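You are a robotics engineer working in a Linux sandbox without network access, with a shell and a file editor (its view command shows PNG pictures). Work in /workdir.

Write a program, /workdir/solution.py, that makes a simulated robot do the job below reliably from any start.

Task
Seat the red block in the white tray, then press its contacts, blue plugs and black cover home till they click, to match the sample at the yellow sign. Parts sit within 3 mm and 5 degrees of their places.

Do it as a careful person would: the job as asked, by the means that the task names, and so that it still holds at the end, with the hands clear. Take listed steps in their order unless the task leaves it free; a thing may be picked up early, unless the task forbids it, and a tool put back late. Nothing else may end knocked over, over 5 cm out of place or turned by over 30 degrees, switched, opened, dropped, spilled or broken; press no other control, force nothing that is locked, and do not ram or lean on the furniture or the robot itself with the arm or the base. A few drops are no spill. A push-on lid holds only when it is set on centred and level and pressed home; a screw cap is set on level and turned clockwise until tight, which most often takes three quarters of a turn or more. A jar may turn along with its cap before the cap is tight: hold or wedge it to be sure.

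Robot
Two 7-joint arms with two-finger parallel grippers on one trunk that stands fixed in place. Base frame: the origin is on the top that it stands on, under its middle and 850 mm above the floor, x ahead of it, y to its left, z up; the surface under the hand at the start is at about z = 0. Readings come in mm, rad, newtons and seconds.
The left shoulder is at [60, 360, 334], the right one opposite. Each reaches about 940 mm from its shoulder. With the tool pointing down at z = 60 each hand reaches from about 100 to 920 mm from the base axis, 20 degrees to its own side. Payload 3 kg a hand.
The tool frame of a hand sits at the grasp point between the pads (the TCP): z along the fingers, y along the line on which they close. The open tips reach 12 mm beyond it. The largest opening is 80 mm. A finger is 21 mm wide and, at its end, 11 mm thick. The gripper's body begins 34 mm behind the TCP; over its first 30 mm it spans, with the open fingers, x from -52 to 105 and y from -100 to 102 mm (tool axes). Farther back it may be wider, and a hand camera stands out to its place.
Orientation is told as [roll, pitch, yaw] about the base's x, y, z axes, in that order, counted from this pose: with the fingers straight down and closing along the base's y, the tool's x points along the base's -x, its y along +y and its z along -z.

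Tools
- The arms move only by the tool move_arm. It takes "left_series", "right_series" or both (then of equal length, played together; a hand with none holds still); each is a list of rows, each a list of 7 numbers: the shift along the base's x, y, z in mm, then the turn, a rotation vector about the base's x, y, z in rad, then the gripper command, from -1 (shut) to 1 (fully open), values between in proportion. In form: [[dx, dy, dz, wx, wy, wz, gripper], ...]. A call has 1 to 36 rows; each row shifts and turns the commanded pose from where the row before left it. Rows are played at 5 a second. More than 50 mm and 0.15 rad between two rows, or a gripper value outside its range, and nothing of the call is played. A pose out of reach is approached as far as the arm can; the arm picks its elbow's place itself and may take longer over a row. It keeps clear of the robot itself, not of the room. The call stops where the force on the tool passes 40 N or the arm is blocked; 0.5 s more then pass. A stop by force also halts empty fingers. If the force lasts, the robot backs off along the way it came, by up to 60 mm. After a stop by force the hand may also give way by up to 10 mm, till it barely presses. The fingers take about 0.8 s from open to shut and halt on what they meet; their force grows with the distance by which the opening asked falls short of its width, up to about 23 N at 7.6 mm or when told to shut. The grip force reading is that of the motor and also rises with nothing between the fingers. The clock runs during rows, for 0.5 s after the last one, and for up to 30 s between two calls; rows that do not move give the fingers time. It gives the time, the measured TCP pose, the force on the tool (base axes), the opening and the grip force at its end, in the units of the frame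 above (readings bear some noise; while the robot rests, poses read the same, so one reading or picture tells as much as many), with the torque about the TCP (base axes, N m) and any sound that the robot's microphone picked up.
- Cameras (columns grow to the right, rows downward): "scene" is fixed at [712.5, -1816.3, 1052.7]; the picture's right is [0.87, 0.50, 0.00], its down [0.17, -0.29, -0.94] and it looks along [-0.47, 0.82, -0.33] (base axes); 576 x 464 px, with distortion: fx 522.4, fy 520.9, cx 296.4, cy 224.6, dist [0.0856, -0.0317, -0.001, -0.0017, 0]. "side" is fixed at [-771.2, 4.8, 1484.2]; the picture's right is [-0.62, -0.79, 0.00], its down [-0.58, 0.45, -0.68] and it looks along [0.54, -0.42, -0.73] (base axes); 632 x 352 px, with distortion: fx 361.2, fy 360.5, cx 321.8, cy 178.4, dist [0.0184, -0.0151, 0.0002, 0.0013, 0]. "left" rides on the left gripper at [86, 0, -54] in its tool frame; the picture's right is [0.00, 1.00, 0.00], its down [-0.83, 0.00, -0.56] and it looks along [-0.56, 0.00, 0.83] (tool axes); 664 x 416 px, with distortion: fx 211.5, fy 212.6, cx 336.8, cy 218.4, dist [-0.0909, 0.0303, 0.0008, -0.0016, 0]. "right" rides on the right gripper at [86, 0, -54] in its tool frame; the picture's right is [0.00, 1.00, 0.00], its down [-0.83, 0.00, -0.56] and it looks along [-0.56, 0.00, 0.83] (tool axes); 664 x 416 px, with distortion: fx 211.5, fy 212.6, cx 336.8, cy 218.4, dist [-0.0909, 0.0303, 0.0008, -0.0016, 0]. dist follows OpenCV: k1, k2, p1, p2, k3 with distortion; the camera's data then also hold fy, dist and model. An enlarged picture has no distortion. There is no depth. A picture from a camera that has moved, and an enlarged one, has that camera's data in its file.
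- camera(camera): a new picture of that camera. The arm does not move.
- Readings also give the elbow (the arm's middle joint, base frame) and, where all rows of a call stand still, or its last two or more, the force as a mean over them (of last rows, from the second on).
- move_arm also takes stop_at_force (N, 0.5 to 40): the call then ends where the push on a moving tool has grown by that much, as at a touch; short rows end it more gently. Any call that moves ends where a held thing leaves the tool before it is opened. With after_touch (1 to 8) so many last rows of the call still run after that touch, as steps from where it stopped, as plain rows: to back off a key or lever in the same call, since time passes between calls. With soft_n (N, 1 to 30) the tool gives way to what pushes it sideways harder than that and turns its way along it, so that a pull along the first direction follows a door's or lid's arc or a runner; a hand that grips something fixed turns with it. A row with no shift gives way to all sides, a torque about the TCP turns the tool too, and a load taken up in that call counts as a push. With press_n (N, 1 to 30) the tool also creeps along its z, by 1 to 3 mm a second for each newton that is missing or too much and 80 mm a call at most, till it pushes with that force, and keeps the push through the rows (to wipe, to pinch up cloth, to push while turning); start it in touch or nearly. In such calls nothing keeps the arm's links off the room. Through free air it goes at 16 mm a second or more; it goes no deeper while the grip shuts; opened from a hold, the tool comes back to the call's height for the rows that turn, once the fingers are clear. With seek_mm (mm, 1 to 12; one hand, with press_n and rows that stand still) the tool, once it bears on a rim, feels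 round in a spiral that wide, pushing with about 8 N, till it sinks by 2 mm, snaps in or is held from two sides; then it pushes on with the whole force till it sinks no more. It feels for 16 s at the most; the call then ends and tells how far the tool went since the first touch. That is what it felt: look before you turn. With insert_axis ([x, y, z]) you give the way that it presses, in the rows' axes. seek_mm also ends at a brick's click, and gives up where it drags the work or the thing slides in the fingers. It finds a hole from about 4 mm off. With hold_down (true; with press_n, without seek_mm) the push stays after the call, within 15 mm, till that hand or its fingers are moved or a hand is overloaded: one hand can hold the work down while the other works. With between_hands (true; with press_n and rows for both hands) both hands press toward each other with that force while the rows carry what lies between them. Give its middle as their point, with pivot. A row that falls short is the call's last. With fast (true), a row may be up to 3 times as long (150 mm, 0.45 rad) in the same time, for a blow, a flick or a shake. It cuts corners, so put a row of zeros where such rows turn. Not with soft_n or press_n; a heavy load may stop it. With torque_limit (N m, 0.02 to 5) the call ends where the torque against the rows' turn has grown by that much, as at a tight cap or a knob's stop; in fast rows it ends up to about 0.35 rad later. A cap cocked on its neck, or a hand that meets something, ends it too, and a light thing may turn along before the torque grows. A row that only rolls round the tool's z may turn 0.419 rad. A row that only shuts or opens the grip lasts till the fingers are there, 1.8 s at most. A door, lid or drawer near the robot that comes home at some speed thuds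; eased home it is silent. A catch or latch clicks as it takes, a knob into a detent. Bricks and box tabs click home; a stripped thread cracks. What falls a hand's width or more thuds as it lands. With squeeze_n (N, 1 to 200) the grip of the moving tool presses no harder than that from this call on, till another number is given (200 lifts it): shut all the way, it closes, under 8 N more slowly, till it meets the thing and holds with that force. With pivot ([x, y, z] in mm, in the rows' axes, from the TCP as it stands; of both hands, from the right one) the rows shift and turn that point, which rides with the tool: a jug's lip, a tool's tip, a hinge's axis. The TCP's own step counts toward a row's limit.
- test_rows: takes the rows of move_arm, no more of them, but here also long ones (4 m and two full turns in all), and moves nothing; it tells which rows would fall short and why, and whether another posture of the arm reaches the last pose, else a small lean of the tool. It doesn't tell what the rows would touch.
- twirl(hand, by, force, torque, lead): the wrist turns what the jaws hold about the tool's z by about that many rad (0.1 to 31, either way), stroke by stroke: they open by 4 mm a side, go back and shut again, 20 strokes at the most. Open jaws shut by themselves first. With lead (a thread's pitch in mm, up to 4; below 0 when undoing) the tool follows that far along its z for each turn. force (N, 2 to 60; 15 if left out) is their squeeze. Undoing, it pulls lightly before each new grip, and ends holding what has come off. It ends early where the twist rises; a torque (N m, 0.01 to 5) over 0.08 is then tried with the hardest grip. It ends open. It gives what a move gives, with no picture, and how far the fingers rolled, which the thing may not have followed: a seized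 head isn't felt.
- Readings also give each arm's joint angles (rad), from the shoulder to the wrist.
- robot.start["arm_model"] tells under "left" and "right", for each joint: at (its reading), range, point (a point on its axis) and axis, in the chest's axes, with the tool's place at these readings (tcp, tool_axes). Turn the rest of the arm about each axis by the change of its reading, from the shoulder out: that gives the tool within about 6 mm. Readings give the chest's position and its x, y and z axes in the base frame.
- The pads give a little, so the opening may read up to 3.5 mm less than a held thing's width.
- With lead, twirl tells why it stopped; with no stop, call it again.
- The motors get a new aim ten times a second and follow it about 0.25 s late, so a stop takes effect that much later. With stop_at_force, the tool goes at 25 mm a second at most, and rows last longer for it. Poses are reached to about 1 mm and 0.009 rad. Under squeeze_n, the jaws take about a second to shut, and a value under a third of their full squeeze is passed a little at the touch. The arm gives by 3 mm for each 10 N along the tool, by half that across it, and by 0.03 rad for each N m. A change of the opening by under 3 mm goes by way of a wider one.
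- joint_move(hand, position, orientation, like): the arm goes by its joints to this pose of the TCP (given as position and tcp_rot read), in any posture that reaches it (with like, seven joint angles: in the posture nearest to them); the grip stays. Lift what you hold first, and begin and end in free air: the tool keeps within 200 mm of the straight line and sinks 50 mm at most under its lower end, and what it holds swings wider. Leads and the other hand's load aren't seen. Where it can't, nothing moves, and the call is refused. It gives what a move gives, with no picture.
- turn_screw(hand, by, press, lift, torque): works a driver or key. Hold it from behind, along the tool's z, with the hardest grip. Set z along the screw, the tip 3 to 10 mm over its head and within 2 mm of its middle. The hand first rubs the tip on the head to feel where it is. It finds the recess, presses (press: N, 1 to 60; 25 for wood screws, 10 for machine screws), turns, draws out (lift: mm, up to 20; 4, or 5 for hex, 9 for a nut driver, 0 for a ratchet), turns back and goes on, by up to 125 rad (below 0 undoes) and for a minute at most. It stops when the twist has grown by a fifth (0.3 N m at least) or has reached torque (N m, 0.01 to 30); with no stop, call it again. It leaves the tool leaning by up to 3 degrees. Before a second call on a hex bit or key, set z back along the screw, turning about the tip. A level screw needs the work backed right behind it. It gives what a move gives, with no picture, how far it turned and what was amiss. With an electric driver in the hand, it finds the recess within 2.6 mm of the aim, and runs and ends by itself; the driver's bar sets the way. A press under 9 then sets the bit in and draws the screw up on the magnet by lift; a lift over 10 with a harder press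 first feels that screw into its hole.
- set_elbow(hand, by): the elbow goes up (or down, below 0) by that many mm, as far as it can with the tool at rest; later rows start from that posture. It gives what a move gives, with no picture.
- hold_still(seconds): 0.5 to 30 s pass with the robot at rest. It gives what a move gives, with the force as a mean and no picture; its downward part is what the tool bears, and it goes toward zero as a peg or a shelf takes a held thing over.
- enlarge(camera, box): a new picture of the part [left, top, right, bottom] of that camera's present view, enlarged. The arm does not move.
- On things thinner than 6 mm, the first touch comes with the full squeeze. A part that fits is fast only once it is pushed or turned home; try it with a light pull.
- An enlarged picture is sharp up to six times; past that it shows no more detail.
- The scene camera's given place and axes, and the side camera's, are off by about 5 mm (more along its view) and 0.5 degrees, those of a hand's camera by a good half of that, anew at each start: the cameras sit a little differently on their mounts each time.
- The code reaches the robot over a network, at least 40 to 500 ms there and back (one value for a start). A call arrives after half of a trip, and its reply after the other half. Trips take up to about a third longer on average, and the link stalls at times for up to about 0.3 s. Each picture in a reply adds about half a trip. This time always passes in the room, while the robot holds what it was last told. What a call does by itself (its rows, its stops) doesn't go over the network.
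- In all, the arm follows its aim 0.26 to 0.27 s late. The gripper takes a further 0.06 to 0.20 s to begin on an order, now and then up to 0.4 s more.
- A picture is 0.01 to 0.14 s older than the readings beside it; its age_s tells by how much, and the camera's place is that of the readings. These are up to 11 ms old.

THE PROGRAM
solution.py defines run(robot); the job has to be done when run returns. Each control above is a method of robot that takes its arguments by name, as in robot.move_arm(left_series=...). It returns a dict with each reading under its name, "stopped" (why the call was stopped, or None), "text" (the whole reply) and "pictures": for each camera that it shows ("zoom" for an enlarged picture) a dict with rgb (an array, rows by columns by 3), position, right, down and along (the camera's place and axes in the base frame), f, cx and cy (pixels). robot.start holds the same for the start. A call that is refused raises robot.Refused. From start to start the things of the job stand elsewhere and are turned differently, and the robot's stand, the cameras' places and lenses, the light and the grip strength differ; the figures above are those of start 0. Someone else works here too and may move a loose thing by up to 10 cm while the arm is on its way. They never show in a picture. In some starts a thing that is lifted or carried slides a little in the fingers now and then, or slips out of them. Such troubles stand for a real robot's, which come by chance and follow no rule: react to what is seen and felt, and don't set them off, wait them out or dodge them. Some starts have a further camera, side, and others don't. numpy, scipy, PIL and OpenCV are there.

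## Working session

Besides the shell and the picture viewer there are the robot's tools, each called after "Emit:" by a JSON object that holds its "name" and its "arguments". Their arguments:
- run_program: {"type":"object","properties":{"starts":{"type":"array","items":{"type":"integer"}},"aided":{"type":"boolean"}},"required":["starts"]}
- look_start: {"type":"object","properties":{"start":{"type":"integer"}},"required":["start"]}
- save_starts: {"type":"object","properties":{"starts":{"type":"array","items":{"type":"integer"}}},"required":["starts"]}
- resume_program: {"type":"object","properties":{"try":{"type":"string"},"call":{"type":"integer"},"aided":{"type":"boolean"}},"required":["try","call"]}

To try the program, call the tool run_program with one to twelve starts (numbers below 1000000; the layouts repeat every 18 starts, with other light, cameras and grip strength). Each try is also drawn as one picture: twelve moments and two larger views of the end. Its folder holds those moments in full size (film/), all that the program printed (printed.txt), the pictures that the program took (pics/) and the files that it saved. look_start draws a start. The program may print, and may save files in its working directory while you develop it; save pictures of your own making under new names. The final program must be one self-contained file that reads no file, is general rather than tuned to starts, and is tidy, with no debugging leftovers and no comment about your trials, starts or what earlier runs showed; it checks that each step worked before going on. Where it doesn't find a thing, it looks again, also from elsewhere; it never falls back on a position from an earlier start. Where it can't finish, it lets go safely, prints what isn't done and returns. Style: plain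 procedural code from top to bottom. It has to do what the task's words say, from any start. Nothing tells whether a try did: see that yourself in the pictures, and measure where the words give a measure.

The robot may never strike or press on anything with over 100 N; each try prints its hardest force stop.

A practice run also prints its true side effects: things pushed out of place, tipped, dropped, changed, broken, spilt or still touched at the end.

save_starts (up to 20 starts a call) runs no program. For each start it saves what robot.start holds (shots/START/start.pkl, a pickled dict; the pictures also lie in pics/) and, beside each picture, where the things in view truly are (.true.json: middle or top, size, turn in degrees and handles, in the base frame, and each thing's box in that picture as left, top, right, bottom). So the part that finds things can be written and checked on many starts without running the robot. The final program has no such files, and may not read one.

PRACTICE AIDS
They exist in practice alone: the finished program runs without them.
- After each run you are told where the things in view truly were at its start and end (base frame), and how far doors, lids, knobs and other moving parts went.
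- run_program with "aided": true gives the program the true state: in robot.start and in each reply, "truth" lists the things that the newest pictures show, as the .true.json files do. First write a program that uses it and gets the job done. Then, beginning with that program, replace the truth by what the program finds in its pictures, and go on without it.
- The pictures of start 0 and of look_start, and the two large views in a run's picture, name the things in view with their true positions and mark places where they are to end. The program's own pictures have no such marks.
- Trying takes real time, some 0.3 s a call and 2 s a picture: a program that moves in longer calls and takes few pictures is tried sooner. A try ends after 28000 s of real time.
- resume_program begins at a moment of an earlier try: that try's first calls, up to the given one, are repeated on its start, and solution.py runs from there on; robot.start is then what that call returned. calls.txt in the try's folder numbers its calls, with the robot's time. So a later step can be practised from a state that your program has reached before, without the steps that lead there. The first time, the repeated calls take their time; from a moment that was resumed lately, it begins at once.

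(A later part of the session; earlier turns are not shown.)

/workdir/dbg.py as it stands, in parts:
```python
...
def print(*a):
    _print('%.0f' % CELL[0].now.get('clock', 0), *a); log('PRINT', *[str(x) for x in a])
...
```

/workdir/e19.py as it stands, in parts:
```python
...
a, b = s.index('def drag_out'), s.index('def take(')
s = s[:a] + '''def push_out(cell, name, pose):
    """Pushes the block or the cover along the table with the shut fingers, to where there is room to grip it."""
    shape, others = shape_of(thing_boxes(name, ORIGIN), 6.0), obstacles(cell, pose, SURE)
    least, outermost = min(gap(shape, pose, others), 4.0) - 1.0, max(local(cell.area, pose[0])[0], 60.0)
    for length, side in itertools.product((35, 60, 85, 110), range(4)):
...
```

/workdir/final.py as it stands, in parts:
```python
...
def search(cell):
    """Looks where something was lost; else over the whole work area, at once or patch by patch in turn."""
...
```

Emit:
{"name": "run_program", "arguments": {"starts": [1010,1021,1032,1043,1054,1065,1076,1087,1098,1109,1120,1131], "aided": true}}

```text
start 1010: the program ran to its end; ended at 456 s after 269 calls; force stops 0; side effects: none; picture: runs/034_start1010/film.png
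truly, at the start (base frame, mm): white tray middle [450.0, 45.0, 12.0], turned -54.0 degrees; red block middle [592.0, -177.0, 12.0], turned -95.0 degrees; silver contact middle [528.0, -90.0, 21.0], turned -160.0 degrees; gold contact middle [356.0, -89.0, 21.0], turned 135.0 degrees; silver contact middle [364.0, 23.0, 21.0], turned 28.0 degrees; silver contact middle [447.0, -168.0, 21.0], turned -50.0 degrees; silver contact middle [407.0, -145.0, 21.0], turned -12.0 degrees; gold contact middle [277.0, -85.0, 21.0], turned 133.0 degrees; black cover middle [336.0, 127.0, 10.0], turned -133.0 degrees; hopper lid middle [539.0, -470.0, 140.0], turned to -0.0 degrees (shut 0.0, open 112.0); contact rack middle [357.0, -25.0, 10.0], turned 135.0 degrees; backlight button middle [653.0, -455.0, 34.0], slid to -0.0 (shut 0.0, open 4.0)
truly, at the end (base frame, mm): white tray middle [450.0, 45.0, 12.0], turned -54.0 degrees; red block middle [450.0, 45.0, 27.0], turned -54.0 degrees; silver contact middle [418.0, 69.0, 44.0], turned -133.0 degrees; gold contact middle [432.0, 48.0, 44.0], turned -128.0 degrees; silver contact middle [467.0, 43.0, 44.0], turned 154.0 degrees; blue plug middle [438.0, 83.0, 42.0], turned 179.0 degrees; blue plug middle [462.0, 8.0, 42.0], turned -109.0 degrees; silver contact middle [453.0, 63.0, 44.0], turned -133.0 degrees; silver contact middle [447.0, 28.0, 44.0], turned -22.0 degrees; gold contact middle [482.0, 22.0, 44.0], turned 108.0 degrees; black cover middle [450.0, 45.0, 40.0], turned -54.0 degrees; hopper lid middle [539.0, -470.0, 140.0], turned to -0.0 degrees (shut 0.0, open 112.0); backlight button middle [653.0, -455.0, 34.0], slid to -0.0 (shut 0.0, open 4.0)
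truly, parts that move: hopper lid turns from 0 (shut) to 112 (open) degrees: -0 at the start, -0 to -0 on the way, -0 at the end; backlight button slides from 0 (shut) to 4 (open) mm: -0 at the start, -0 to -0 on the way, -0 at the end
456 Done.
real 1122 cpu 119 pics 60 clicks 9

start 1021: the program ran to its end; ended at 458 s after 246 calls; force stops 0; side effects: none; picture: runs/034_start1021/film.png
truly, at the start (base frame, mm): white tray middle [451.0, 45.0, 12.0], turned -38.0 degrees; red block middle [569.0, -141.0, 12.0], turned 70.0 degrees; silver contact middle [519.0, -75.0, 21.0], turned -153.0 degrees; gold contact middle [329.0, -53.0, 21.0], turned 175.0 degrees; silver contact middle [409.0, -48.0, 25.0], turned -152.0 degrees; blue plug middle [220.0, 20.0, 19.0], turned 12.0 degrees; blue plug middle [284.0, 210.0, 19.0], turned 123.0 degrees; silver contact middle [396.0, -10.0, 21.0], turned 116.0 degrees; silver contact middle [369.0, -65.0, 25.0], turned -27.0 degrees; gold contact middle [401.0, -133.0, 21.0], turned -14.0 degrees; black cover middle [356.0, 139.0, 10.0], turned -127.0 degrees; hopper lid middle [539.0, -470.0, 140.0], turned to -0.0 degrees (shut 0.0, open 112.0); backlight button middle [653.0, -455.0, 34.0], slid to -0.0 (shut 0.0, open 4.0); contact rack middle [357.0, -25.0, 10.0], turned 135.0 degrees
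truly, at the end (base frame, mm): white tray middle [451.0, 45.0, 12.0], turned -38.0 degrees; red block middle [451.0, 45.0, 27.0], turned -38.0 degrees; silver contact middle [414.0, 59.0, 44.0], turned -133.0 degrees; gold contact middle [488.0, 32.0, 44.0], turned -110.0 degrees; silver contact middle [449.0, 63.0, 44.0], turned 154.0 degrees; blue plug middle [473.0, 12.0, 42.0], turned 19.0 degrees; blue plug middle [430.0, 78.0, 42.0], turned 114.0 degrees; silver contact middle [453.0, 28.0, 44.0], turned 180.0 degrees; silver contact middle [469.0, 47.0, 44.0], turned 23.0 degrees; gold contact middle [434.0, 43.0, 44.0], turned 67.0 degrees; black cover middle [451.0, 45.0, 40.0], turned -38.0 degrees; hopper lid middle [539.0, -470.0, 140.0], turned to -0.0 degrees (shut 0.0, open 112.0); backlight button middle [653.0, -455.0, 34.0], slid to -0.0 (shut 0.0, open 4.0)
truly, parts that move: hopper lid turns from 0 (shut) to 112 (open) degrees: -0 at the start, -0 to -0 on the way, -0 at the end; backlight button slides from 0 (shut) to 4 (open) mm: -0 at the start, -0 to -0 on the way, -0 at the end
458 Done.
real 1080 cpu 111 pics 57 clicks 9

start 1032: the program ran to its end; ended at 491 s after 295 calls; force stops 0; side effects: none; picture: runs/034_start1032/film.png
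truly, at the start (base frame, mm): white tray middle [434.0, 26.0, 12.0], turned 134.0 degrees; red block middle [558.0, -118.0, 12.0], turned -121.0 degrees; silver contact middle [432.0, -179.0, 21.0], turned -151.0 degrees; gold contact middle [216.0, -32.0, 21.0], turned -113.0 degrees; silver contact middle [244.0, -97.0, 21.0], turned 31.0 degrees; blue plug middle [232.0, 4.0, 19.0], turned 121.0 degrees; blue plug middle [161.0, 106.0, 19.0], turned 15.0 degrees; silver contact middle [356.0, -174.0, 21.0], turned 145.0 degrees; silver contact middle [516.0, -56.0, 21.0], turned -82.0 degrees; gold contact middle [334.0, -85.0, 21.0], turned 11.0 degrees; black cover middle [338.0, 121.0, 10.0], turned -125.0 degrees; hopper lid middle [539.0, -470.0, 140.0], turned to -0.0 degrees (shut 0.0, open 112.0); contact rack middle [357.0, -25.0, 10.0], turned 135.0 degrees; straight pin middle [434.0, -581.0, 110.0], turned -177.0 degrees; straight pin middle [434.0, -584.0, 110.0], turned -180.0 degrees; straight pin middle [424.0, -592.0, 110.0], turned 158.0 degrees
truly, at the end (base frame, mm): white tray middle [434.0, 26.0, 12.0], turned 134.0 degrees; red block middle [434.0, 27.0, 27.0], turned 134.0 degrees; silver contact middle [434.0, 45.0, 44.0], turned -122.0 degrees; gold contact middle [452.0, 26.0, 44.0], turned -91.0 degrees; silver contact middle [434.0, 9.0, 44.0], turned -1.0 degrees; blue plug middle [417.0, 63.0, 42.0], turned 105.0 degrees; blue plug middle [451.0, -9.0, 42.0], turned 13.0 degrees; silver contact middle [416.0, 27.0, 44.0], turned 159.0 degrees; silver contact middle [469.0, 8.0, 44.0], turned -73.0 degrees; gold contact middle [399.0, 45.0, 44.0], turned 98.0 degrees; black cover middle [434.0, 27.0, 40.0], turned -46.0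 degrees; hopper lid middle [539.0, -470.0, 140.0], turned to -0.0 degrees (shut 0.0, open 112.0); backlight button middle [653.0, -455.0, 34.0], slid to -0.0 (shut 0.0, open 4.0)
truly, parts that move: hopper lid turns from 0 (shut) to 112 (open) degrees: -0 at the start, -0 to -0 on the way, -0 at the end; backlight button slides from 0 (shut) to 4 (open) mm: -0 at the start, -0 to -0 on the way, -0 at the end
252 silver pin 6: it slipped out of the fingers
491 Done.
real 1216 cpu 135 pics 66 clicks 9

start 1043: the program ran to its end; ended at 557 s after 302 calls; force stops 0; side effects: none; picture: runs/034_start1043/film.png
truly, at the start (base frame, mm): white tray middle [477.0, -71.0, 12.0], turned 135.0 degrees; red block middle [632.0, -219.0, 12.0], turned -179.0 degrees; silver contact middle [485.0, -210.0, 21.0], turned -84.0 degrees; gold contact middle [386.0, -201.0, 21.0], turned -110.0 degrees; silver contact middle [473.0, -159.0, 21.0], turned 44.0 degrees; blue plug middle [198.0, 10.0, 19.0], turned 18.0 degrees; blue plug middle [275.0, 51.0, 19.0], turned 22.0 degrees; silver contact middle [340.0, -159.0, 21.0], turned -148.0 degrees; silver contact middle [421.0, -112.0, 21.0], turned 25.0 degrees; gold contact middle [385.0, -76.0, 21.0], turned 132.0 degrees; black cover middle [378.0, 21.0, 10.0], turned -146.0 degrees; hopper lid middle [539.0, -540.0, 140.0], turned to -0.0 degrees (shut 0.0, open 112.0); backlight button middle [653.0, -526.0, 34.0], slid to -0.0 (shut 0.0, open 4.0); contact rack middle [357.0, -95.0, 10.0], turned 135.0 degrees
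truly, at the end (base frame, mm): white tray middle [477.0, -71.0, 12.0], turned 136.0 degrees; red block middle [476.0, -70.0, 27.0], turned 136.0 degrees; silver contact middle [459.0, -70.0, 44.0], turned -129.0 degrees; gold contact middle [494.0, -70.0, 44.0], turned 4.0 degrees; silver contact middle [512.0, -87.0, 44.0], turned 11.0 degrees; blue plug middle [458.0, -35.0, 42.0], turned -45.0 degrees; blue plug middle [494.0, -105.0, 42.0], turned -52.0 degrees; silver contact middle [476.0, -52.0, 44.0], turned -132.0 degrees; silver contact middle [477.0, -88.0, 44.0], turned 28.0 degrees; gold contact middle [441.0, -53.0, 44.0], turned -139.0 degrees; black cover middle [476.0, -70.0, 40.0], turned 136.0 degrees; hopper lid middle [539.0, -540.0, 140.0], turned to -0.0 degrees (shut 0.0, open 112.0); backlight button middle [653.0, -526.0, 34.0], slid to -0.0 (shut 0.0, open 4.0)
truly, parts that move: hopper lid turns from 0 (shut) to 112 (open) degrees: -0 at the start, -0 to -0 on the way, -0 at the end; backlight button slides from 0 (shut) to 4 (open) mm: -0 at the start, -0 to -0 on the way, -0 at the end
98 block: it is no longer where it was
519 cover: it did not go over the pins
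556 Done.
real 1279 cpu 136 pics 65 clicks 9

start 1054: the program ran to its end; ended at 448 s after 250 calls; force stops 0; side effects: none; picture: runs/034_start1054/film.png
truly, at the start (base frame, mm): white tray middle [486.0, 23.0, 12.0], turned -143.0 degrees; red block middle [578.0, -119.0, 12.0], turned 100.0 degrees; silver contact middle [425.0, -163.0, 21.0], turned 67.0 degrees; silver contact middle [414.0, -81.0, 25.0], turned 135.0 degrees; blue plug middle [213.0, 66.0, 19.0], turned -165.0 degrees; blue plug middle [407.0, 55.0, 19.0], turned 84.0 degrees; silver contact middle [328.0, -112.0, 21.0], turned 160.0 degrees; silver contact middle [308.0, -50.0, 21.0], turned 41.0 degrees; gold contact middle [435.0, 79.0, 21.0], turned -137.0 degrees; black cover middle [363.0, 144.0, 10.0], turned -126.0 degrees; hopper lid middle [539.0, -470.0, 140.0], turned to -0.0 degrees (shut 0.0, open 112.0); backlight button middle [653.0, -455.0, 34.0], slid to -0.0 (shut 0.0, open 4.0); straight pin middle [451.0, -572.0, 110.0], turned 21.0 degrees
truly, at the end (base frame, mm): white tray middle [486.0, 23.0, 12.0], turned -143.0 degrees; red block middle [486.0, 23.0, 27.0], turned -143.0 degrees; silver contact middle [509.0, 55.0, 44.0], turned 77.0 degrees; gold contact middle [464.0, -10.0, 44.0], turned 82.0 degrees; silver contact middle [469.0, 25.0, 44.0], turned 127.0 degrees; blue plug middle [524.0, 35.0, 42.0], turned -144.0 degrees; blue plug middle [449.0, 10.0, 42.0], turned 52.0 degrees; silver contact middle [484.0, 5.0, 44.0], turned 122.0 degrees; silver contact middle [504.0, 20.0, 44.0], turned 110.0 degrees; gold contact middle [489.0, 40.0, 44.0], turned 95.0 degrees; black cover middle [486.0, 23.0, 40.0],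 turned -143.0 degrees; hopper lid middle [539.0, -470.0, 140.0], turned to -0.0 degrees (shut 0.0, open 112.0); backlight button middle [653.0, -455.0, 34.0], slid to -0.0 (shut 0.0, open 4.0)
truly, parts that move: hopper lid turns from 0 (shut) to 112 (open) degrees: -0 at the start, -0 to -0 on the way, -0 at the end; backlight button slides from 0 (shut) to 4 (open) mm: -0 at the start, -0 to -0 on the way, -0 at the end
448 Done.
real 1077 cpu 112 pics 57 clicks 9

start 1065: the program ran to its end; ended at 457 s after 265 calls; force stops 0; side effects: none; picture: runs/034_start1065/film.png
truly, at the start (base frame, mm): white tray middle [448.0, 63.0, 12.0], turned 141.0 degrees; red block middle [569.0, -93.0, 12.0], turned 81.0 degrees; silver contact middle [371.0, -142.0, 21.0], turned 174.0 degrees; gold contact middle [504.0, -35.0, 21.0], turned -54.0 degrees; silver contact middle [454.0, -44.0, 21.0], turned -135.0 degrees; blue plug middle [290.0, 56.0, 19.0], turned -87.0 degrees; blue plug middle [333.0, 198.0, 19.0], turned 163.0 degrees; silver contact middle [407.0, -162.0, 21.0], turned 88.0 degrees; silver contact middle [222.0, -30.0, 21.0], turned -116.0 degrees; gold contact middle [373.0, -80.0, 24.0], turned -155.0 degrees; black cover middle [348.0, 129.0, 10.0], turned -135.0 degrees; hopper lid middle [539.0, -470.0, 140.0], turned to -0.0 degrees (shut 0.0, open 112.0); contact rack middle [397.0, -72.0, 10.0], turned 138.0 degrees; backlight button middle [653.0, -455.0, 34.0], slid to -0.0 (shut 0.0, open 4.0)
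truly, at the end (base frame, mm): white tray middle [448.0, 63.0, 12.0], turned 141.0 degrees; red block middle [449.0, 63.0, 27.0], turned 141.0 degrees; silver contact middle [451.0, 46.0, 44.0], turned 92.0 degrees; gold contact middle [466.0, 65.0, 44.0], turned 25.0 degrees; silver contact middle [486.0, 49.0, 44.0], turned -129.0 degrees; blue plug middle [427.0, 96.0, 42.0], turned -137.0 degrees; blue plug middle [470.0, 30.0, 42.0], turned 124.0 degrees; silver contact middle [447.0, 81.0, 44.0], turned 108.0 degrees; silver contact middle [431.0, 61.0, 44.0], turned -124.0 degrees; gold contact middle [411.0, 77.0, 44.0], turned -149.0 degrees; black cover middle [449.0, 63.0, 40.0], turned -39.0 degrees; hopper lid middle [539.0, -470.0, 140.0], turned to -0.0 degrees (shut 0.0, open 112.0); backlight button middle [653.0, -455.0, 34.0], slid to -0.0 (shut 0.0, open 4.0)
truly, parts that move: hopper lid turns from 0 (shut) to 112 (open) degrees: -0 at the start, -0 to -0 on the way, -0 at the end; backlight button slides from 0 (shut) to 4 (open) mm: -0 at the start, -0 to -0 on the way, -0 at the end
457 Done.
real 1080 cpu 119 pics 59 clicks 9

start 1076: the program ran to its end; ended at 437 s after 257 calls; force stops 0; side effects: none; picture: runs/034_start1076/film.png
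truly, at the start (base frame, mm): white tray middle [464.0, 42.0, 12.0], turned 137.0 degrees; red block middle [555.0, -94.0, 12.0], turned -110.0 degrees; silver contact middle [341.0, -140.0, 21.0], turned 87.0 degrees; gold contact middle [415.0, -9.0, 21.0], turned -32.0 degrees; silver contact middle [344.0, -70.0, 21.0], turned -154.0 degrees; blue plug middle [225.0, -9.0, 19.0], turned 134.0 degrees; blue plug middle [195.0, 62.0, 19.0], turned -113.0 degrees; silver contact middle [445.0, -52.0, 21.0], turned -72.0 degrees; silver contact middle [293.0, -60.0, 21.0], turned 60.0 degrees; gold contact middle [375.0, 26.0, 21.0], turned -24.0 degrees; black cover middle [337.0, 136.0, 10.0], turned -61.0 degrees; hopper lid middle [539.0, -470.0, 140.0], turned to -0.0 degrees (shut 0.0, open 112.0); backlight button middle [653.0, -455.0, 34.0], slid to -0.0 (shut 0.0, open 4.0); straight pin middle [451.0, -572.0, 110.0], turned 21.0 degrees; straight pin middle [439.0, -568.0, 110.0], turned 63.0 degrees; bent pin middle [419.0, -556.0, 110.0], turned 45.0 degrees
truly, at the end (base frame, mm): white tray middle [464.0, 42.0, 12.0], turned 137.0 degrees; red block middle [464.0, 42.0, 27.0], turned 137.0 degrees; silver contact middle [464.0, 60.0, 44.0], turned 88.0 degrees; gold contact middle [429.0, 59.0, 44.0], turned 74.0 degrees; silver contact middle [447.0, 42.0, 44.0], turned 163.0 degrees; blue plug middle [483.0, 8.0, 42.0], turned 37.0 degrees; blue plug middle [445.0, 77.0, 42.0], turned -142.0 degrees; silver contact middle [501.0, 26.0, 44.0], turned -70.0 degrees; silver contact middle [465.0, 25.0, 44.0], turned 17.0 degrees; gold contact middle [482.0, 43.0, 44.0], turned 94.0 degrees; black cover middle [464.0, 42.0, 40.0], turned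 -43.0 degrees; hopper lid middle [539.0, -470.0, 140.0], turned to -0.0 degrees (shut 0.0, open 112.0); backlight button middle [653.0, -455.0, 34.0], slid to -0.0 (shut 0.0, open 4.0)
truly, parts that move: hopper lid turns from 0 (shut) to 112 (open) degrees: -0 at the start, -0 to -0 on the way, -0 at the end; backlight button slides from 0 (shut) to 4 (open) mm: -0 at the start, -0 to -0 on the way, -0 at the end
437 Done.
real 1119 cpu 109 pics 57 clicks 9

start 1087: the program ran to its end; ended at 439 s after 263 calls; force stops 0; side effects: none; picture: runs/034_start1087/film.png
truly, at the start (base frame, mm): white tray middle [524.0, -23.0, 12.0], turned 122.0 degrees; red block middle [635.0, -147.0, 12.0], turned 13.0 degrees; silver contact middle [459.0, -191.0, 21.0], turned -90.0 degrees; gold contact middle [441.0, -60.0, 21.0], turned -73.0 degrees; silver contact middle [483.0, -95.0, 21.0], turned 18.0 degrees; blue plug middle [378.0, 50.0, 19.0], turned -143.0 degrees; silver contact middle [406.0, -139.0, 21.0], turned 75.0 degrees; silver contact middle [284.0, -91.0, 21.0], turned -110.0 degrees; gold contact middle [328.0, -57.0, 21.0], turned 160.0 degrees; black cover middle [355.0, 130.0, 10.0], turned 75.0 degrees; hopper lid middle [574.0, -505.0, 140.0], turned to -0.0 degrees (shut 0.0, open 112.0); contact rack middle [392.0, -60.0, 10.0], turned 135.0 degrees; backlight button middle [688.0, -490.0, 34.0], slid to -0.0 (shut 0.0, open 4.0)
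truly, at the end (base frame, mm): white tray middle [524.0, -23.0, 12.0], turned 122.0 degrees; red block middle [525.0, -23.0, 27.0], turned 122.0 degrees; silver contact middle [555.0, -48.0, 44.0], turned -73.0 degrees; gold contact middle [494.0, 2.0, 44.0], turned 7.0 degrees; silver contact middle [521.0, -40.0, 44.0], turned -11.0 degrees; blue plug middle [516.0, 16.0, 42.0], turned 84.0 degrees; blue plug middle [534.0, -61.0, 42.0], turned -154.0 degrees; silver contact middle [508.0, -19.0, 44.0], turned 106.0 degrees; silver contact middle [529.0, -6.0, 44.0], turned -123.0 degrees; gold contact middle [542.0, -27.0, 44.0], turned -153.0 degrees; black cover middle [525.0, -23.0, 40.0], turned 122.0 degrees; hopper lid middle [574.0, -505.0, 140.0], turned to -0.0 degrees (shut 0.0, open 112.0); backlight button middle [688.0, -490.0, 34.0], slid to -0.0 (shut 0.0, open 4.0)
truly, parts that move: hopper lid turns from 0 (shut) to 112 (open) degrees: -0 at the start, -0 to -0 on the way, -0 at the end; backlight button slides from 0 (shut) to 4 (open) mm: -0 at the start, -0 to -0 on the way, -0 at the end
439 Done.
real 1086 cpu 116 pics 60 clicks 9

start 1098: the program ran to its end; ended at 435 s after 274 calls; force stops 0; side effects: none; picture: runs/034_start1098/film.png
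truly, at the start (base frame, mm): white tray middle [415.0, 71.0, 12.0], turned -27.0 degrees; red block middle [563.0, -60.0, 12.0], turned -141.0 degrees; silver contact middle [505.0, -178.0, 21.0], turned 174.0 degrees; gold contact middle [323.0, -94.0, 21.0], turned 111.0 degrees; silver contact middle [414.0, -81.0, 25.0], turned 135.0 degrees; blue plug middle [254.0, 2.0, 19.0], turned -114.0 degrees; blue plug middle [207.0, 88.0, 19.0], turned 80.0 degrees; silver contact middle [478.0, -161.0, 21.0], turned 143.0 degrees; silver contact middle [401.0, -129.0, 21.0], turned 100.0 degrees; black cover middle [306.0, 226.0, 10.0], turned -55.0 degrees; hopper lid middle [539.0, -470.0, 140.0], turned to -0.0 degrees (shut 0.0, open 112.0); backlight button middle [653.0, -455.0, 34.0], slid to -0.0 (shut 0.0, open 4.0); contact rack middle [357.0, -25.0, 10.0], turned 135.0 degrees; straight pin middle [451.0, -572.0, 110.0], turned 21.0 degrees; straight pin middle [439.0, -568.0, 110.0], turned 63.0 degrees; straight pin middle [430.0, -572.0, 110.0], turned 72.0 degrees
truly, at the end (base frame, mm): white tray middle [415.0, 71.0, 12.0], turned -27.0 degrees; red block middle [416.0, 71.0, 27.0], turned -27.0 degrees; silver contact middle [421.0, 55.0, 44.0], turned -152.0 degrees; gold contact middle [399.0, 66.0, 44.0], turned 158.0 degrees; silver contact middle [410.0, 88.0, 44.0], turned 62.0 degrees; blue plug middle [443.0, 43.0, 42.0], turned -95.0 degrees; blue plug middle [388.0, 99.0, 42.0], turned 52.0 degrees; silver contact middle [377.0, 77.0, 44.0], turned 178.0 degrees; silver contact middle [432.0, 77.0, 44.0], turned 88.0 degrees; gold contact middle [455.0, 66.0, 44.0], turned -16.0 degrees; black cover middle [416.0, 71.0, 40.0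], turned -27.0 degrees; hopper lid middle [539.0, -470.0, 140.0], turned to -0.0 degrees (shut 0.0, open 112.0); backlight button middle [653.0, -455.0, 34.0], slid to -0.0 (shut 0.0, open 4.0)
truly, parts that move: hopper lid turns from 0 (shut) to 112 (open) degrees: -0 at the start, -0 to -0 on the way, -0 at the end; backlight button slides from 0 (shut) to 4 (open) mm: -0 at the start, -0 to -0 on the way, -0 at the end
435 Done.
real 1162 cpu 119 pics 60 clicks 9

start 1109: the program ran to its end; ended at 467 s after 268 calls; force stops 0; side effects: none; picture: runs/034_start1109/film.png
truly, at the start (base frame, mm): white tray middle [432.0, 63.0, 12.0], turned -64.0 degrees; red block middle [575.0, -137.0, 12.0], turned -102.0 degrees; silver contact middle [507.0, -75.0, 21.0], turned -33.0 degrees; gold contact middle [262.0, 12.0, 21.0], turned -150.0 degrees; silver contact middle [310.0, -60.0, 21.0], turned -79.0 degrees; blue plug middle [339.0, 40.0, 19.0], turned -127.0 degrees; blue plug middle [299.0, 198.0, 19.0], turned 34.0 degrees; silver contact middle [391.0, -59.0, 25.0], turned 135.0 degrees; silver contact middle [532.0, -5.0, 21.0], turned -55.0 degrees; gold contact middle [243.0, -103.0, 21.0], turned -80.0 degrees; black cover middle [345.0, 148.0, 10.0], turned -136.0 degrees; hopper lid middle [539.0, -470.0, 140.0], turned to -0.0 degrees (shut 0.0, open 112.0); contact rack middle [357.0, -25.0, 10.0], turned 135.0 degrees; backlight button middle [653.0, -455.0, 34.0], slid to -0.0 (shut 0.0, open 4.0)
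truly, at the end (base frame, mm): white tray middle [432.0, 63.0, 12.0], turned -64.0 degrees; red block middle [432.0, 63.0, 27.0], turned -64.0 degrees; silver contact middle [427.0, 46.0, 44.0], turned -7.0 degrees; gold contact middle [460.0, 34.0, 44.0], turned -94.0 degrees; silver contact middle [438.0, 79.0, 44.0], turned -173.0 degrees; blue plug middle [427.0, 102.0, 42.0], turned -98.0 degrees; blue plug middle [438.0, 23.0, 42.0], turned 31.0 degrees; silver contact middle [405.0, 91.0, 44.0], turned 146.0 degrees; silver contact middle [449.0, 57.0, 44.0], turned -8.0 degrees; gold contact middle [416.0, 68.0, 44.0], turned 5.0 degrees; black cover middle [432.0, 63.0, 40.0], turned -64.0 degrees; hopper lid middle [539.0, -470.0, 140.0], turned to -0.0 degrees (shut 0.0, open 112.0); backlight button middle [653.0, -455.0, 34.0], slid to -0.0 (shut 0.0, open 4.0)
truly, parts that move: hopper lid turns from 0 (shut) to 112 (open) degrees: -0 at the start, -0 to -0 on the way, -0 at the end; backlight button slides from 0 (shut) to 4 (open) mm: -0 at the start, -0 to -0 on the way, -0 at the end
467 Done.
real 1118 cpu 126 pics 60 clicks 9

start 1120: the program ran to its end; ended at 536 s after 293 calls; force stops 0; side effects: none; picture: runs/034_start1120/film.png
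truly, at the start (base frame, mm): white tray middle [350.0, -232.0, 12.0], turned 167.0 degrees; red block middle [346.0, -447.0, 12.0], turned 77.0 degrees; silver contact middle [250.0, -343.0, 21.0], turned -62.0 degrees; silver contact middle [394.0, -351.0, 21.0], turned -26.0 degrees; blue plug middle [194.0, -92.0, 19.0], turned 66.0 degrees; silver contact middle [176.0, -261.0, 21.0], turned 126.0 degrees; silver contact middle [183.0, -163.0, 6.0], turned -94.0 degrees; gold contact middle [267.0, -115.0, 21.0], turned 86.0 degrees; black cover middle [362.0, -63.0, 10.0], turned 27.0 degrees; hopper lid middle [49.0, -613.0, 140.0], turned to -0.0 degrees (shut 0.0, open 112.0)
truly, at the end (base frame, mm): white tray middle [350.0, -232.0, 12.0], turned 167.0 degrees; red block middle [351.0, -233.0, 27.0], turned 167.0 degrees; silver contact middle [341.0, -218.0, 44.0], turned 0.0 degrees; gold contact middle [366.0, -223.0, 44.0], turned -47.0 degrees; silver contact middle [336.0, -242.0, 44.0], turned -8.0 degrees; blue plug middle [317.0, -212.0, 42.0], turned 1.0 degrees; blue plug middle [385.0, -253.0, 42.0], turned 124.0 degrees; silver contact middle [390.0, -229.0, 44.0], turned 159.0 degrees; silver contact middle [360.0, -248.0, 44.0], turned -51.0 degrees; gold contact middle [311.0, -237.0, 44.0], turned 73.0 degrees; black cover middle [351.0, -233.0, 40.0], turned -13.0 degrees; hand press lever middle [444.0, 865.0, 278.0], turned to -0.0 degrees (shut 0.0, open 72.0); hand press ram middle [470.0, 820.0, 153.0], slid to 0.0 (shut 0.0, open 22.0)
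truly, parts that move: hopper lid turns from 0 (shut) to 112 (open) degrees: -0 at the start, -0 to -0 on the way, -0 at the end; hand press lever turns from 0 (shut) to 72 (open) degrees: -0 at the start, -0 to -0 on the way, -0 at the end; backlight button slides from 0 (shut) to 4 (open) mm: -0 at the start, -0 to -0 on the way, -0 at the end; hand press ram slides from 0 (shut) to 22 (open) mm: 0 at the start, 0 to 0 on the way, 0 at the end; steel stud slides from 0 (shut) to 6 (open) mm: 0 at the start, 0 to 0 on the way, 0 at the end
536 Done.
real 1327 cpu 126 pics 65 clicks 9

start 1131: the program ran to its end; ended at 463 s after 280 calls; force stops 0; side effects: none; picture: runs/034_start1131/film.png
truly, at the start (base frame, mm): white tray middle [456.0, 52.0, 12.0], turned 140.0 degrees; red block middle [578.0, -87.0, 12.0], turned -147.0 degrees; silver contact middle [461.0, -178.0, 21.0], turned -90.0 degrees; silver contact middle [545.0, -36.0, 21.0], turned 41.0 degrees; blue plug middle [319.0, -58.0, 19.0], turned -55.0 degrees; blue plug middle [225.0, 68.0, 19.0], turned 147.0 degrees; silver contact middle [391.0, -59.0, 25.0], turned 135.0 degrees; silver contact middle [322.0, 98.0, 21.0], turned -61.0 degrees; gold contact middle [483.0, -68.0, 21.0], turned -89.0 degrees; black cover middle [345.0, 172.0, 10.0], turned -59.0 degrees; hopper lid middle [539.0, -470.0, 140.0], turned to -0.0 degrees (shut 0.0, open 112.0); backlight button middle [653.0, -455.0, 34.0], slid to -0.0 (shut 0.0, open 4.0); contact rack middle [357.0, -25.0, 10.0], turned 135.0 degrees; bent pin middle [419.0, -556.0, 110.0], turned 45.0 degrees; straight pin middle [451.0, -572.0, 110.0], turned 21.0 degrees; straight pin middle [439.0, -568.0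, 110.0], turned 63.0 degrees
truly, at the end (base frame, mm): white tray middle [456.0, 52.0, 12.0], turned 140.0 degrees; red block middle [456.0, 51.0, 27.0], turned 140.0 degrees; silver contact middle [438.0, 50.0, 44.0], turned -41.0 degrees; gold contact middle [419.0, 66.0, 44.0], turned 86.0 degrees; silver contact middle [493.0, 36.0, 44.0], turned 64.0 degrees; blue plug middle [435.0, 85.0, 42.0], turned -75.0 degrees; blue plug middle [476.0, 17.0, 42.0], turned 136.0 degrees; silver contact middle [454.0, 69.0, 44.0], turned 140.0 degrees; silver contact middle [457.0, 34.0, 44.0], turned -161.0 degrees; gold contact middle [473.0, 53.0, 44.0], turned -85.0 degrees; black cover middle [456.0, 51.0, 40.0], turned -40.0 degrees; hopper lid middle [539.0, -470.0, 140.0], turned to -0.0 degrees (shut 0.0, open 112.0); backlight button middle [653.0, -455.0, 34.0], slid to -0.0 (shut 0.0, open 4.0)
truly, parts that move: hopper lid turns from 0 (shut) to 112 (open) degrees: -0 at the start, -0 to -0 on the way, -0 at the end; backlight button slides from 0 (shut) to 4 (open) mm: -0 at the start, -0 to -0 on the way, -0 at the end
462 Done.
real 1204 cpu 116 pics 63 clicks 9
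```

```bash
cd /workdir; echo "leant:"; grep -l leant runs/034*/trace.txt; echo "stops:"; grep -h "stopped" runs/034*/trace.txt | grep -v "changed by as" | cut -c1-220 | head; grep -h pattern runs/03[24]*/trace.txt | cut -c8- | sort | uniq -c
python3 - <<'EOF'
import ast,builtins,symtable,re
src=open('final.py').read(); t=ast.parse(src)
top=symtable.symtable(src,'f','exec')
defined={s.get_name() for s in top.get_symbols() if s.is_assigned() or s.is_imported() or s.is_namespace()}
used=[n.id for n in ast.walk(t) if isinstance(n,ast.Name) and isinstance(n.ctx,ast.Load)]
print('unused', sorted(d for d in defined if d not in used))
def walk(tb):
    for s in tb.get_symbols():
        if s.is_global() and s.is_referenced() and s.get_name() not in defined and not hasattr(builtins,s.get_name()): print('undefined',tb.get_name(),s.get_name())
        if tb.get_type()=='function' and s.is_local() and not s.is_referenced() and s.get_name() not in ('_','.0'):
            if not any(s.get_name() in [x.get_name() for x in c.get_symbols()] for c in tb.get_children()): print('unused local',tb.get_name(),s.get_name())
    for c in tb.get_children(): walk(c)
walk(top)
print('longest line',max(map(len,src.split('\n'))))
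print([l for l in src.split('\n') if re.search(r'truth|open\(|pickle|start \d|trial\b.*#|debug',l)])
EOF
```

```text
leant:
stops:
 267.8   play r 2  <453.0 63.2 55.3|35.7 -0.3 -0.2> err [ -0.6  -0.1 -13.1] F [-0.9 -1.   1.6] w 7.00 e-40 [ 248. -216.  559.] ['the right tool went since the first touch: [-0.2, -0.1, -5.3]', 'heard: snap', 'stopped in 
 267.8  feel ['the right tool went since the first touch: [-0.2, -0.1, -5.3]', 'heard: snap', 'stopped in row 2 (right hand): it sank and bears again, or is held from two sides; the commanded pose is now the measured one
 159.8   play r 2  <413.2 58.5 56.1|21.2 -0.3 -0.1> err [ -0.6  -0.2 -13.7] F [-0.4 -1.1  1.3] w 6.90 e-49 [ 240. -223.  569.] ['the right tool went since the first touch: [-0.4, 0.1, -5.4]', 'heard: snap', 'stopped in r
 159.8  feel ['the right tool went since the first touch: [-0.4, 0.1, -5.4]', 'heard: snap', 'stopped in row 2 (right hand): it sank and bears again, or is held from two sides; the commanded pose is now the measured one'
 170.5   play r 2  <469.5 7.4 58.1|28.4 -0.1 0.0> err [ -1.1   0.7 -14.1] F [-1.   0.2  1.2] w 6.60 e-43 [ 252. -245.  572.] ['the right tool went since the first touch: [-0.4, 0.0, -5.7]', 'heard: snap', 'stopped in row
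 170.5  feel ['the right tool went since the first touch: [-0.4, 0.0, -5.7]', 'heard: snap', 'stopped in row 2 (right hand): it sank and bears again, or is held from two sides; the commanded pose is now the measured one'
 202.0   play r 2  <454.0 24.0 57.9|133.2 0.1 0.2> err [  0.4  -1.1 -14.7] F [ 0.2 -0.8  0.7] w 5.00 e-56 [ 258. -246.  567.] ['the right tool went since the first touch: [-0.1, -0.2, -5.3]', 'heard: snap', 'stopped in r
 202.0  feel ['the right tool went since the first touch: [-0.1, -0.2, -5.3]', 'heard: snap', 'stopped in row 2 (right hand): it sank and bears again, or is held from two sides; the commanded pose is now the measured one
 181.8   play r 2  <481.4 43.8 57.0|121.6 0.0 -0.1> err [ -0.8  -0.6 -13.6] F [-1.5 -0.3  1.7] w 5.00 e-90 [ 291. -263.  546.] ['the right tool went since the first touch: [-0.4, -0.2, -5.6]', 'heard: snap', 'stopped in 
 181.8  feel ['the right tool went since the first touch: [-0.4, -0.2, -5.6]', 'heard: snap', 'stopped in row 2 (right hand): it sank and bears again, or is held from two sides; the commanded pose is now the measured one
     24 pattern [silver,gold,silver,blue,blue,silver,silver,gold]
unused ['run']
unused local palm_boxes tool
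unused local gap low
unused local gap high
unused local colours points
unused local colours screens
unused local quality model
unused local quality pose
unused local quality screens
unused local rings radius
unused local rings z
unused local rings weight
unused local rings angles
unused local lambda eye
unused local keyed pics
unused local keyed pose
unused local keyed ring
unused local find_part taken
unused local find_propped_part centre
unused local find_propped_part sample_pose
unused local edge_density strength
unused local strain bearing
unused local rows_for grip
unused local obstacles but
unused local lambda hand
unused local lambda pose
unused local views_of cell
unused local views_of easy
unused local misses correction
unused local misses marks
unused local note_pins least
unused local note_pins fresh
unused local missing_parts held
unused local survey held
unused local read_sample front
unused local lambda hand
unused local lambda tool
unused local open_spot hand
unused local push_out start
unused local aim_for pose
longest line 127
[]
```

```bash
cd /workdir && cp final.py solution.py && md5sum final.py solution.py && tail -3 solution.py
```

```text
4434147a633801fa43eeec50a5ca64f7  final.py
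4434147a633801fa43eeec50a5ca64f7  solution.py
    for hand in SHOULDER:
        persist(cell, "clearing the hands", rest, hand)
    print("Not done: " + ", ".join(undone) if undone else "Done.")
```

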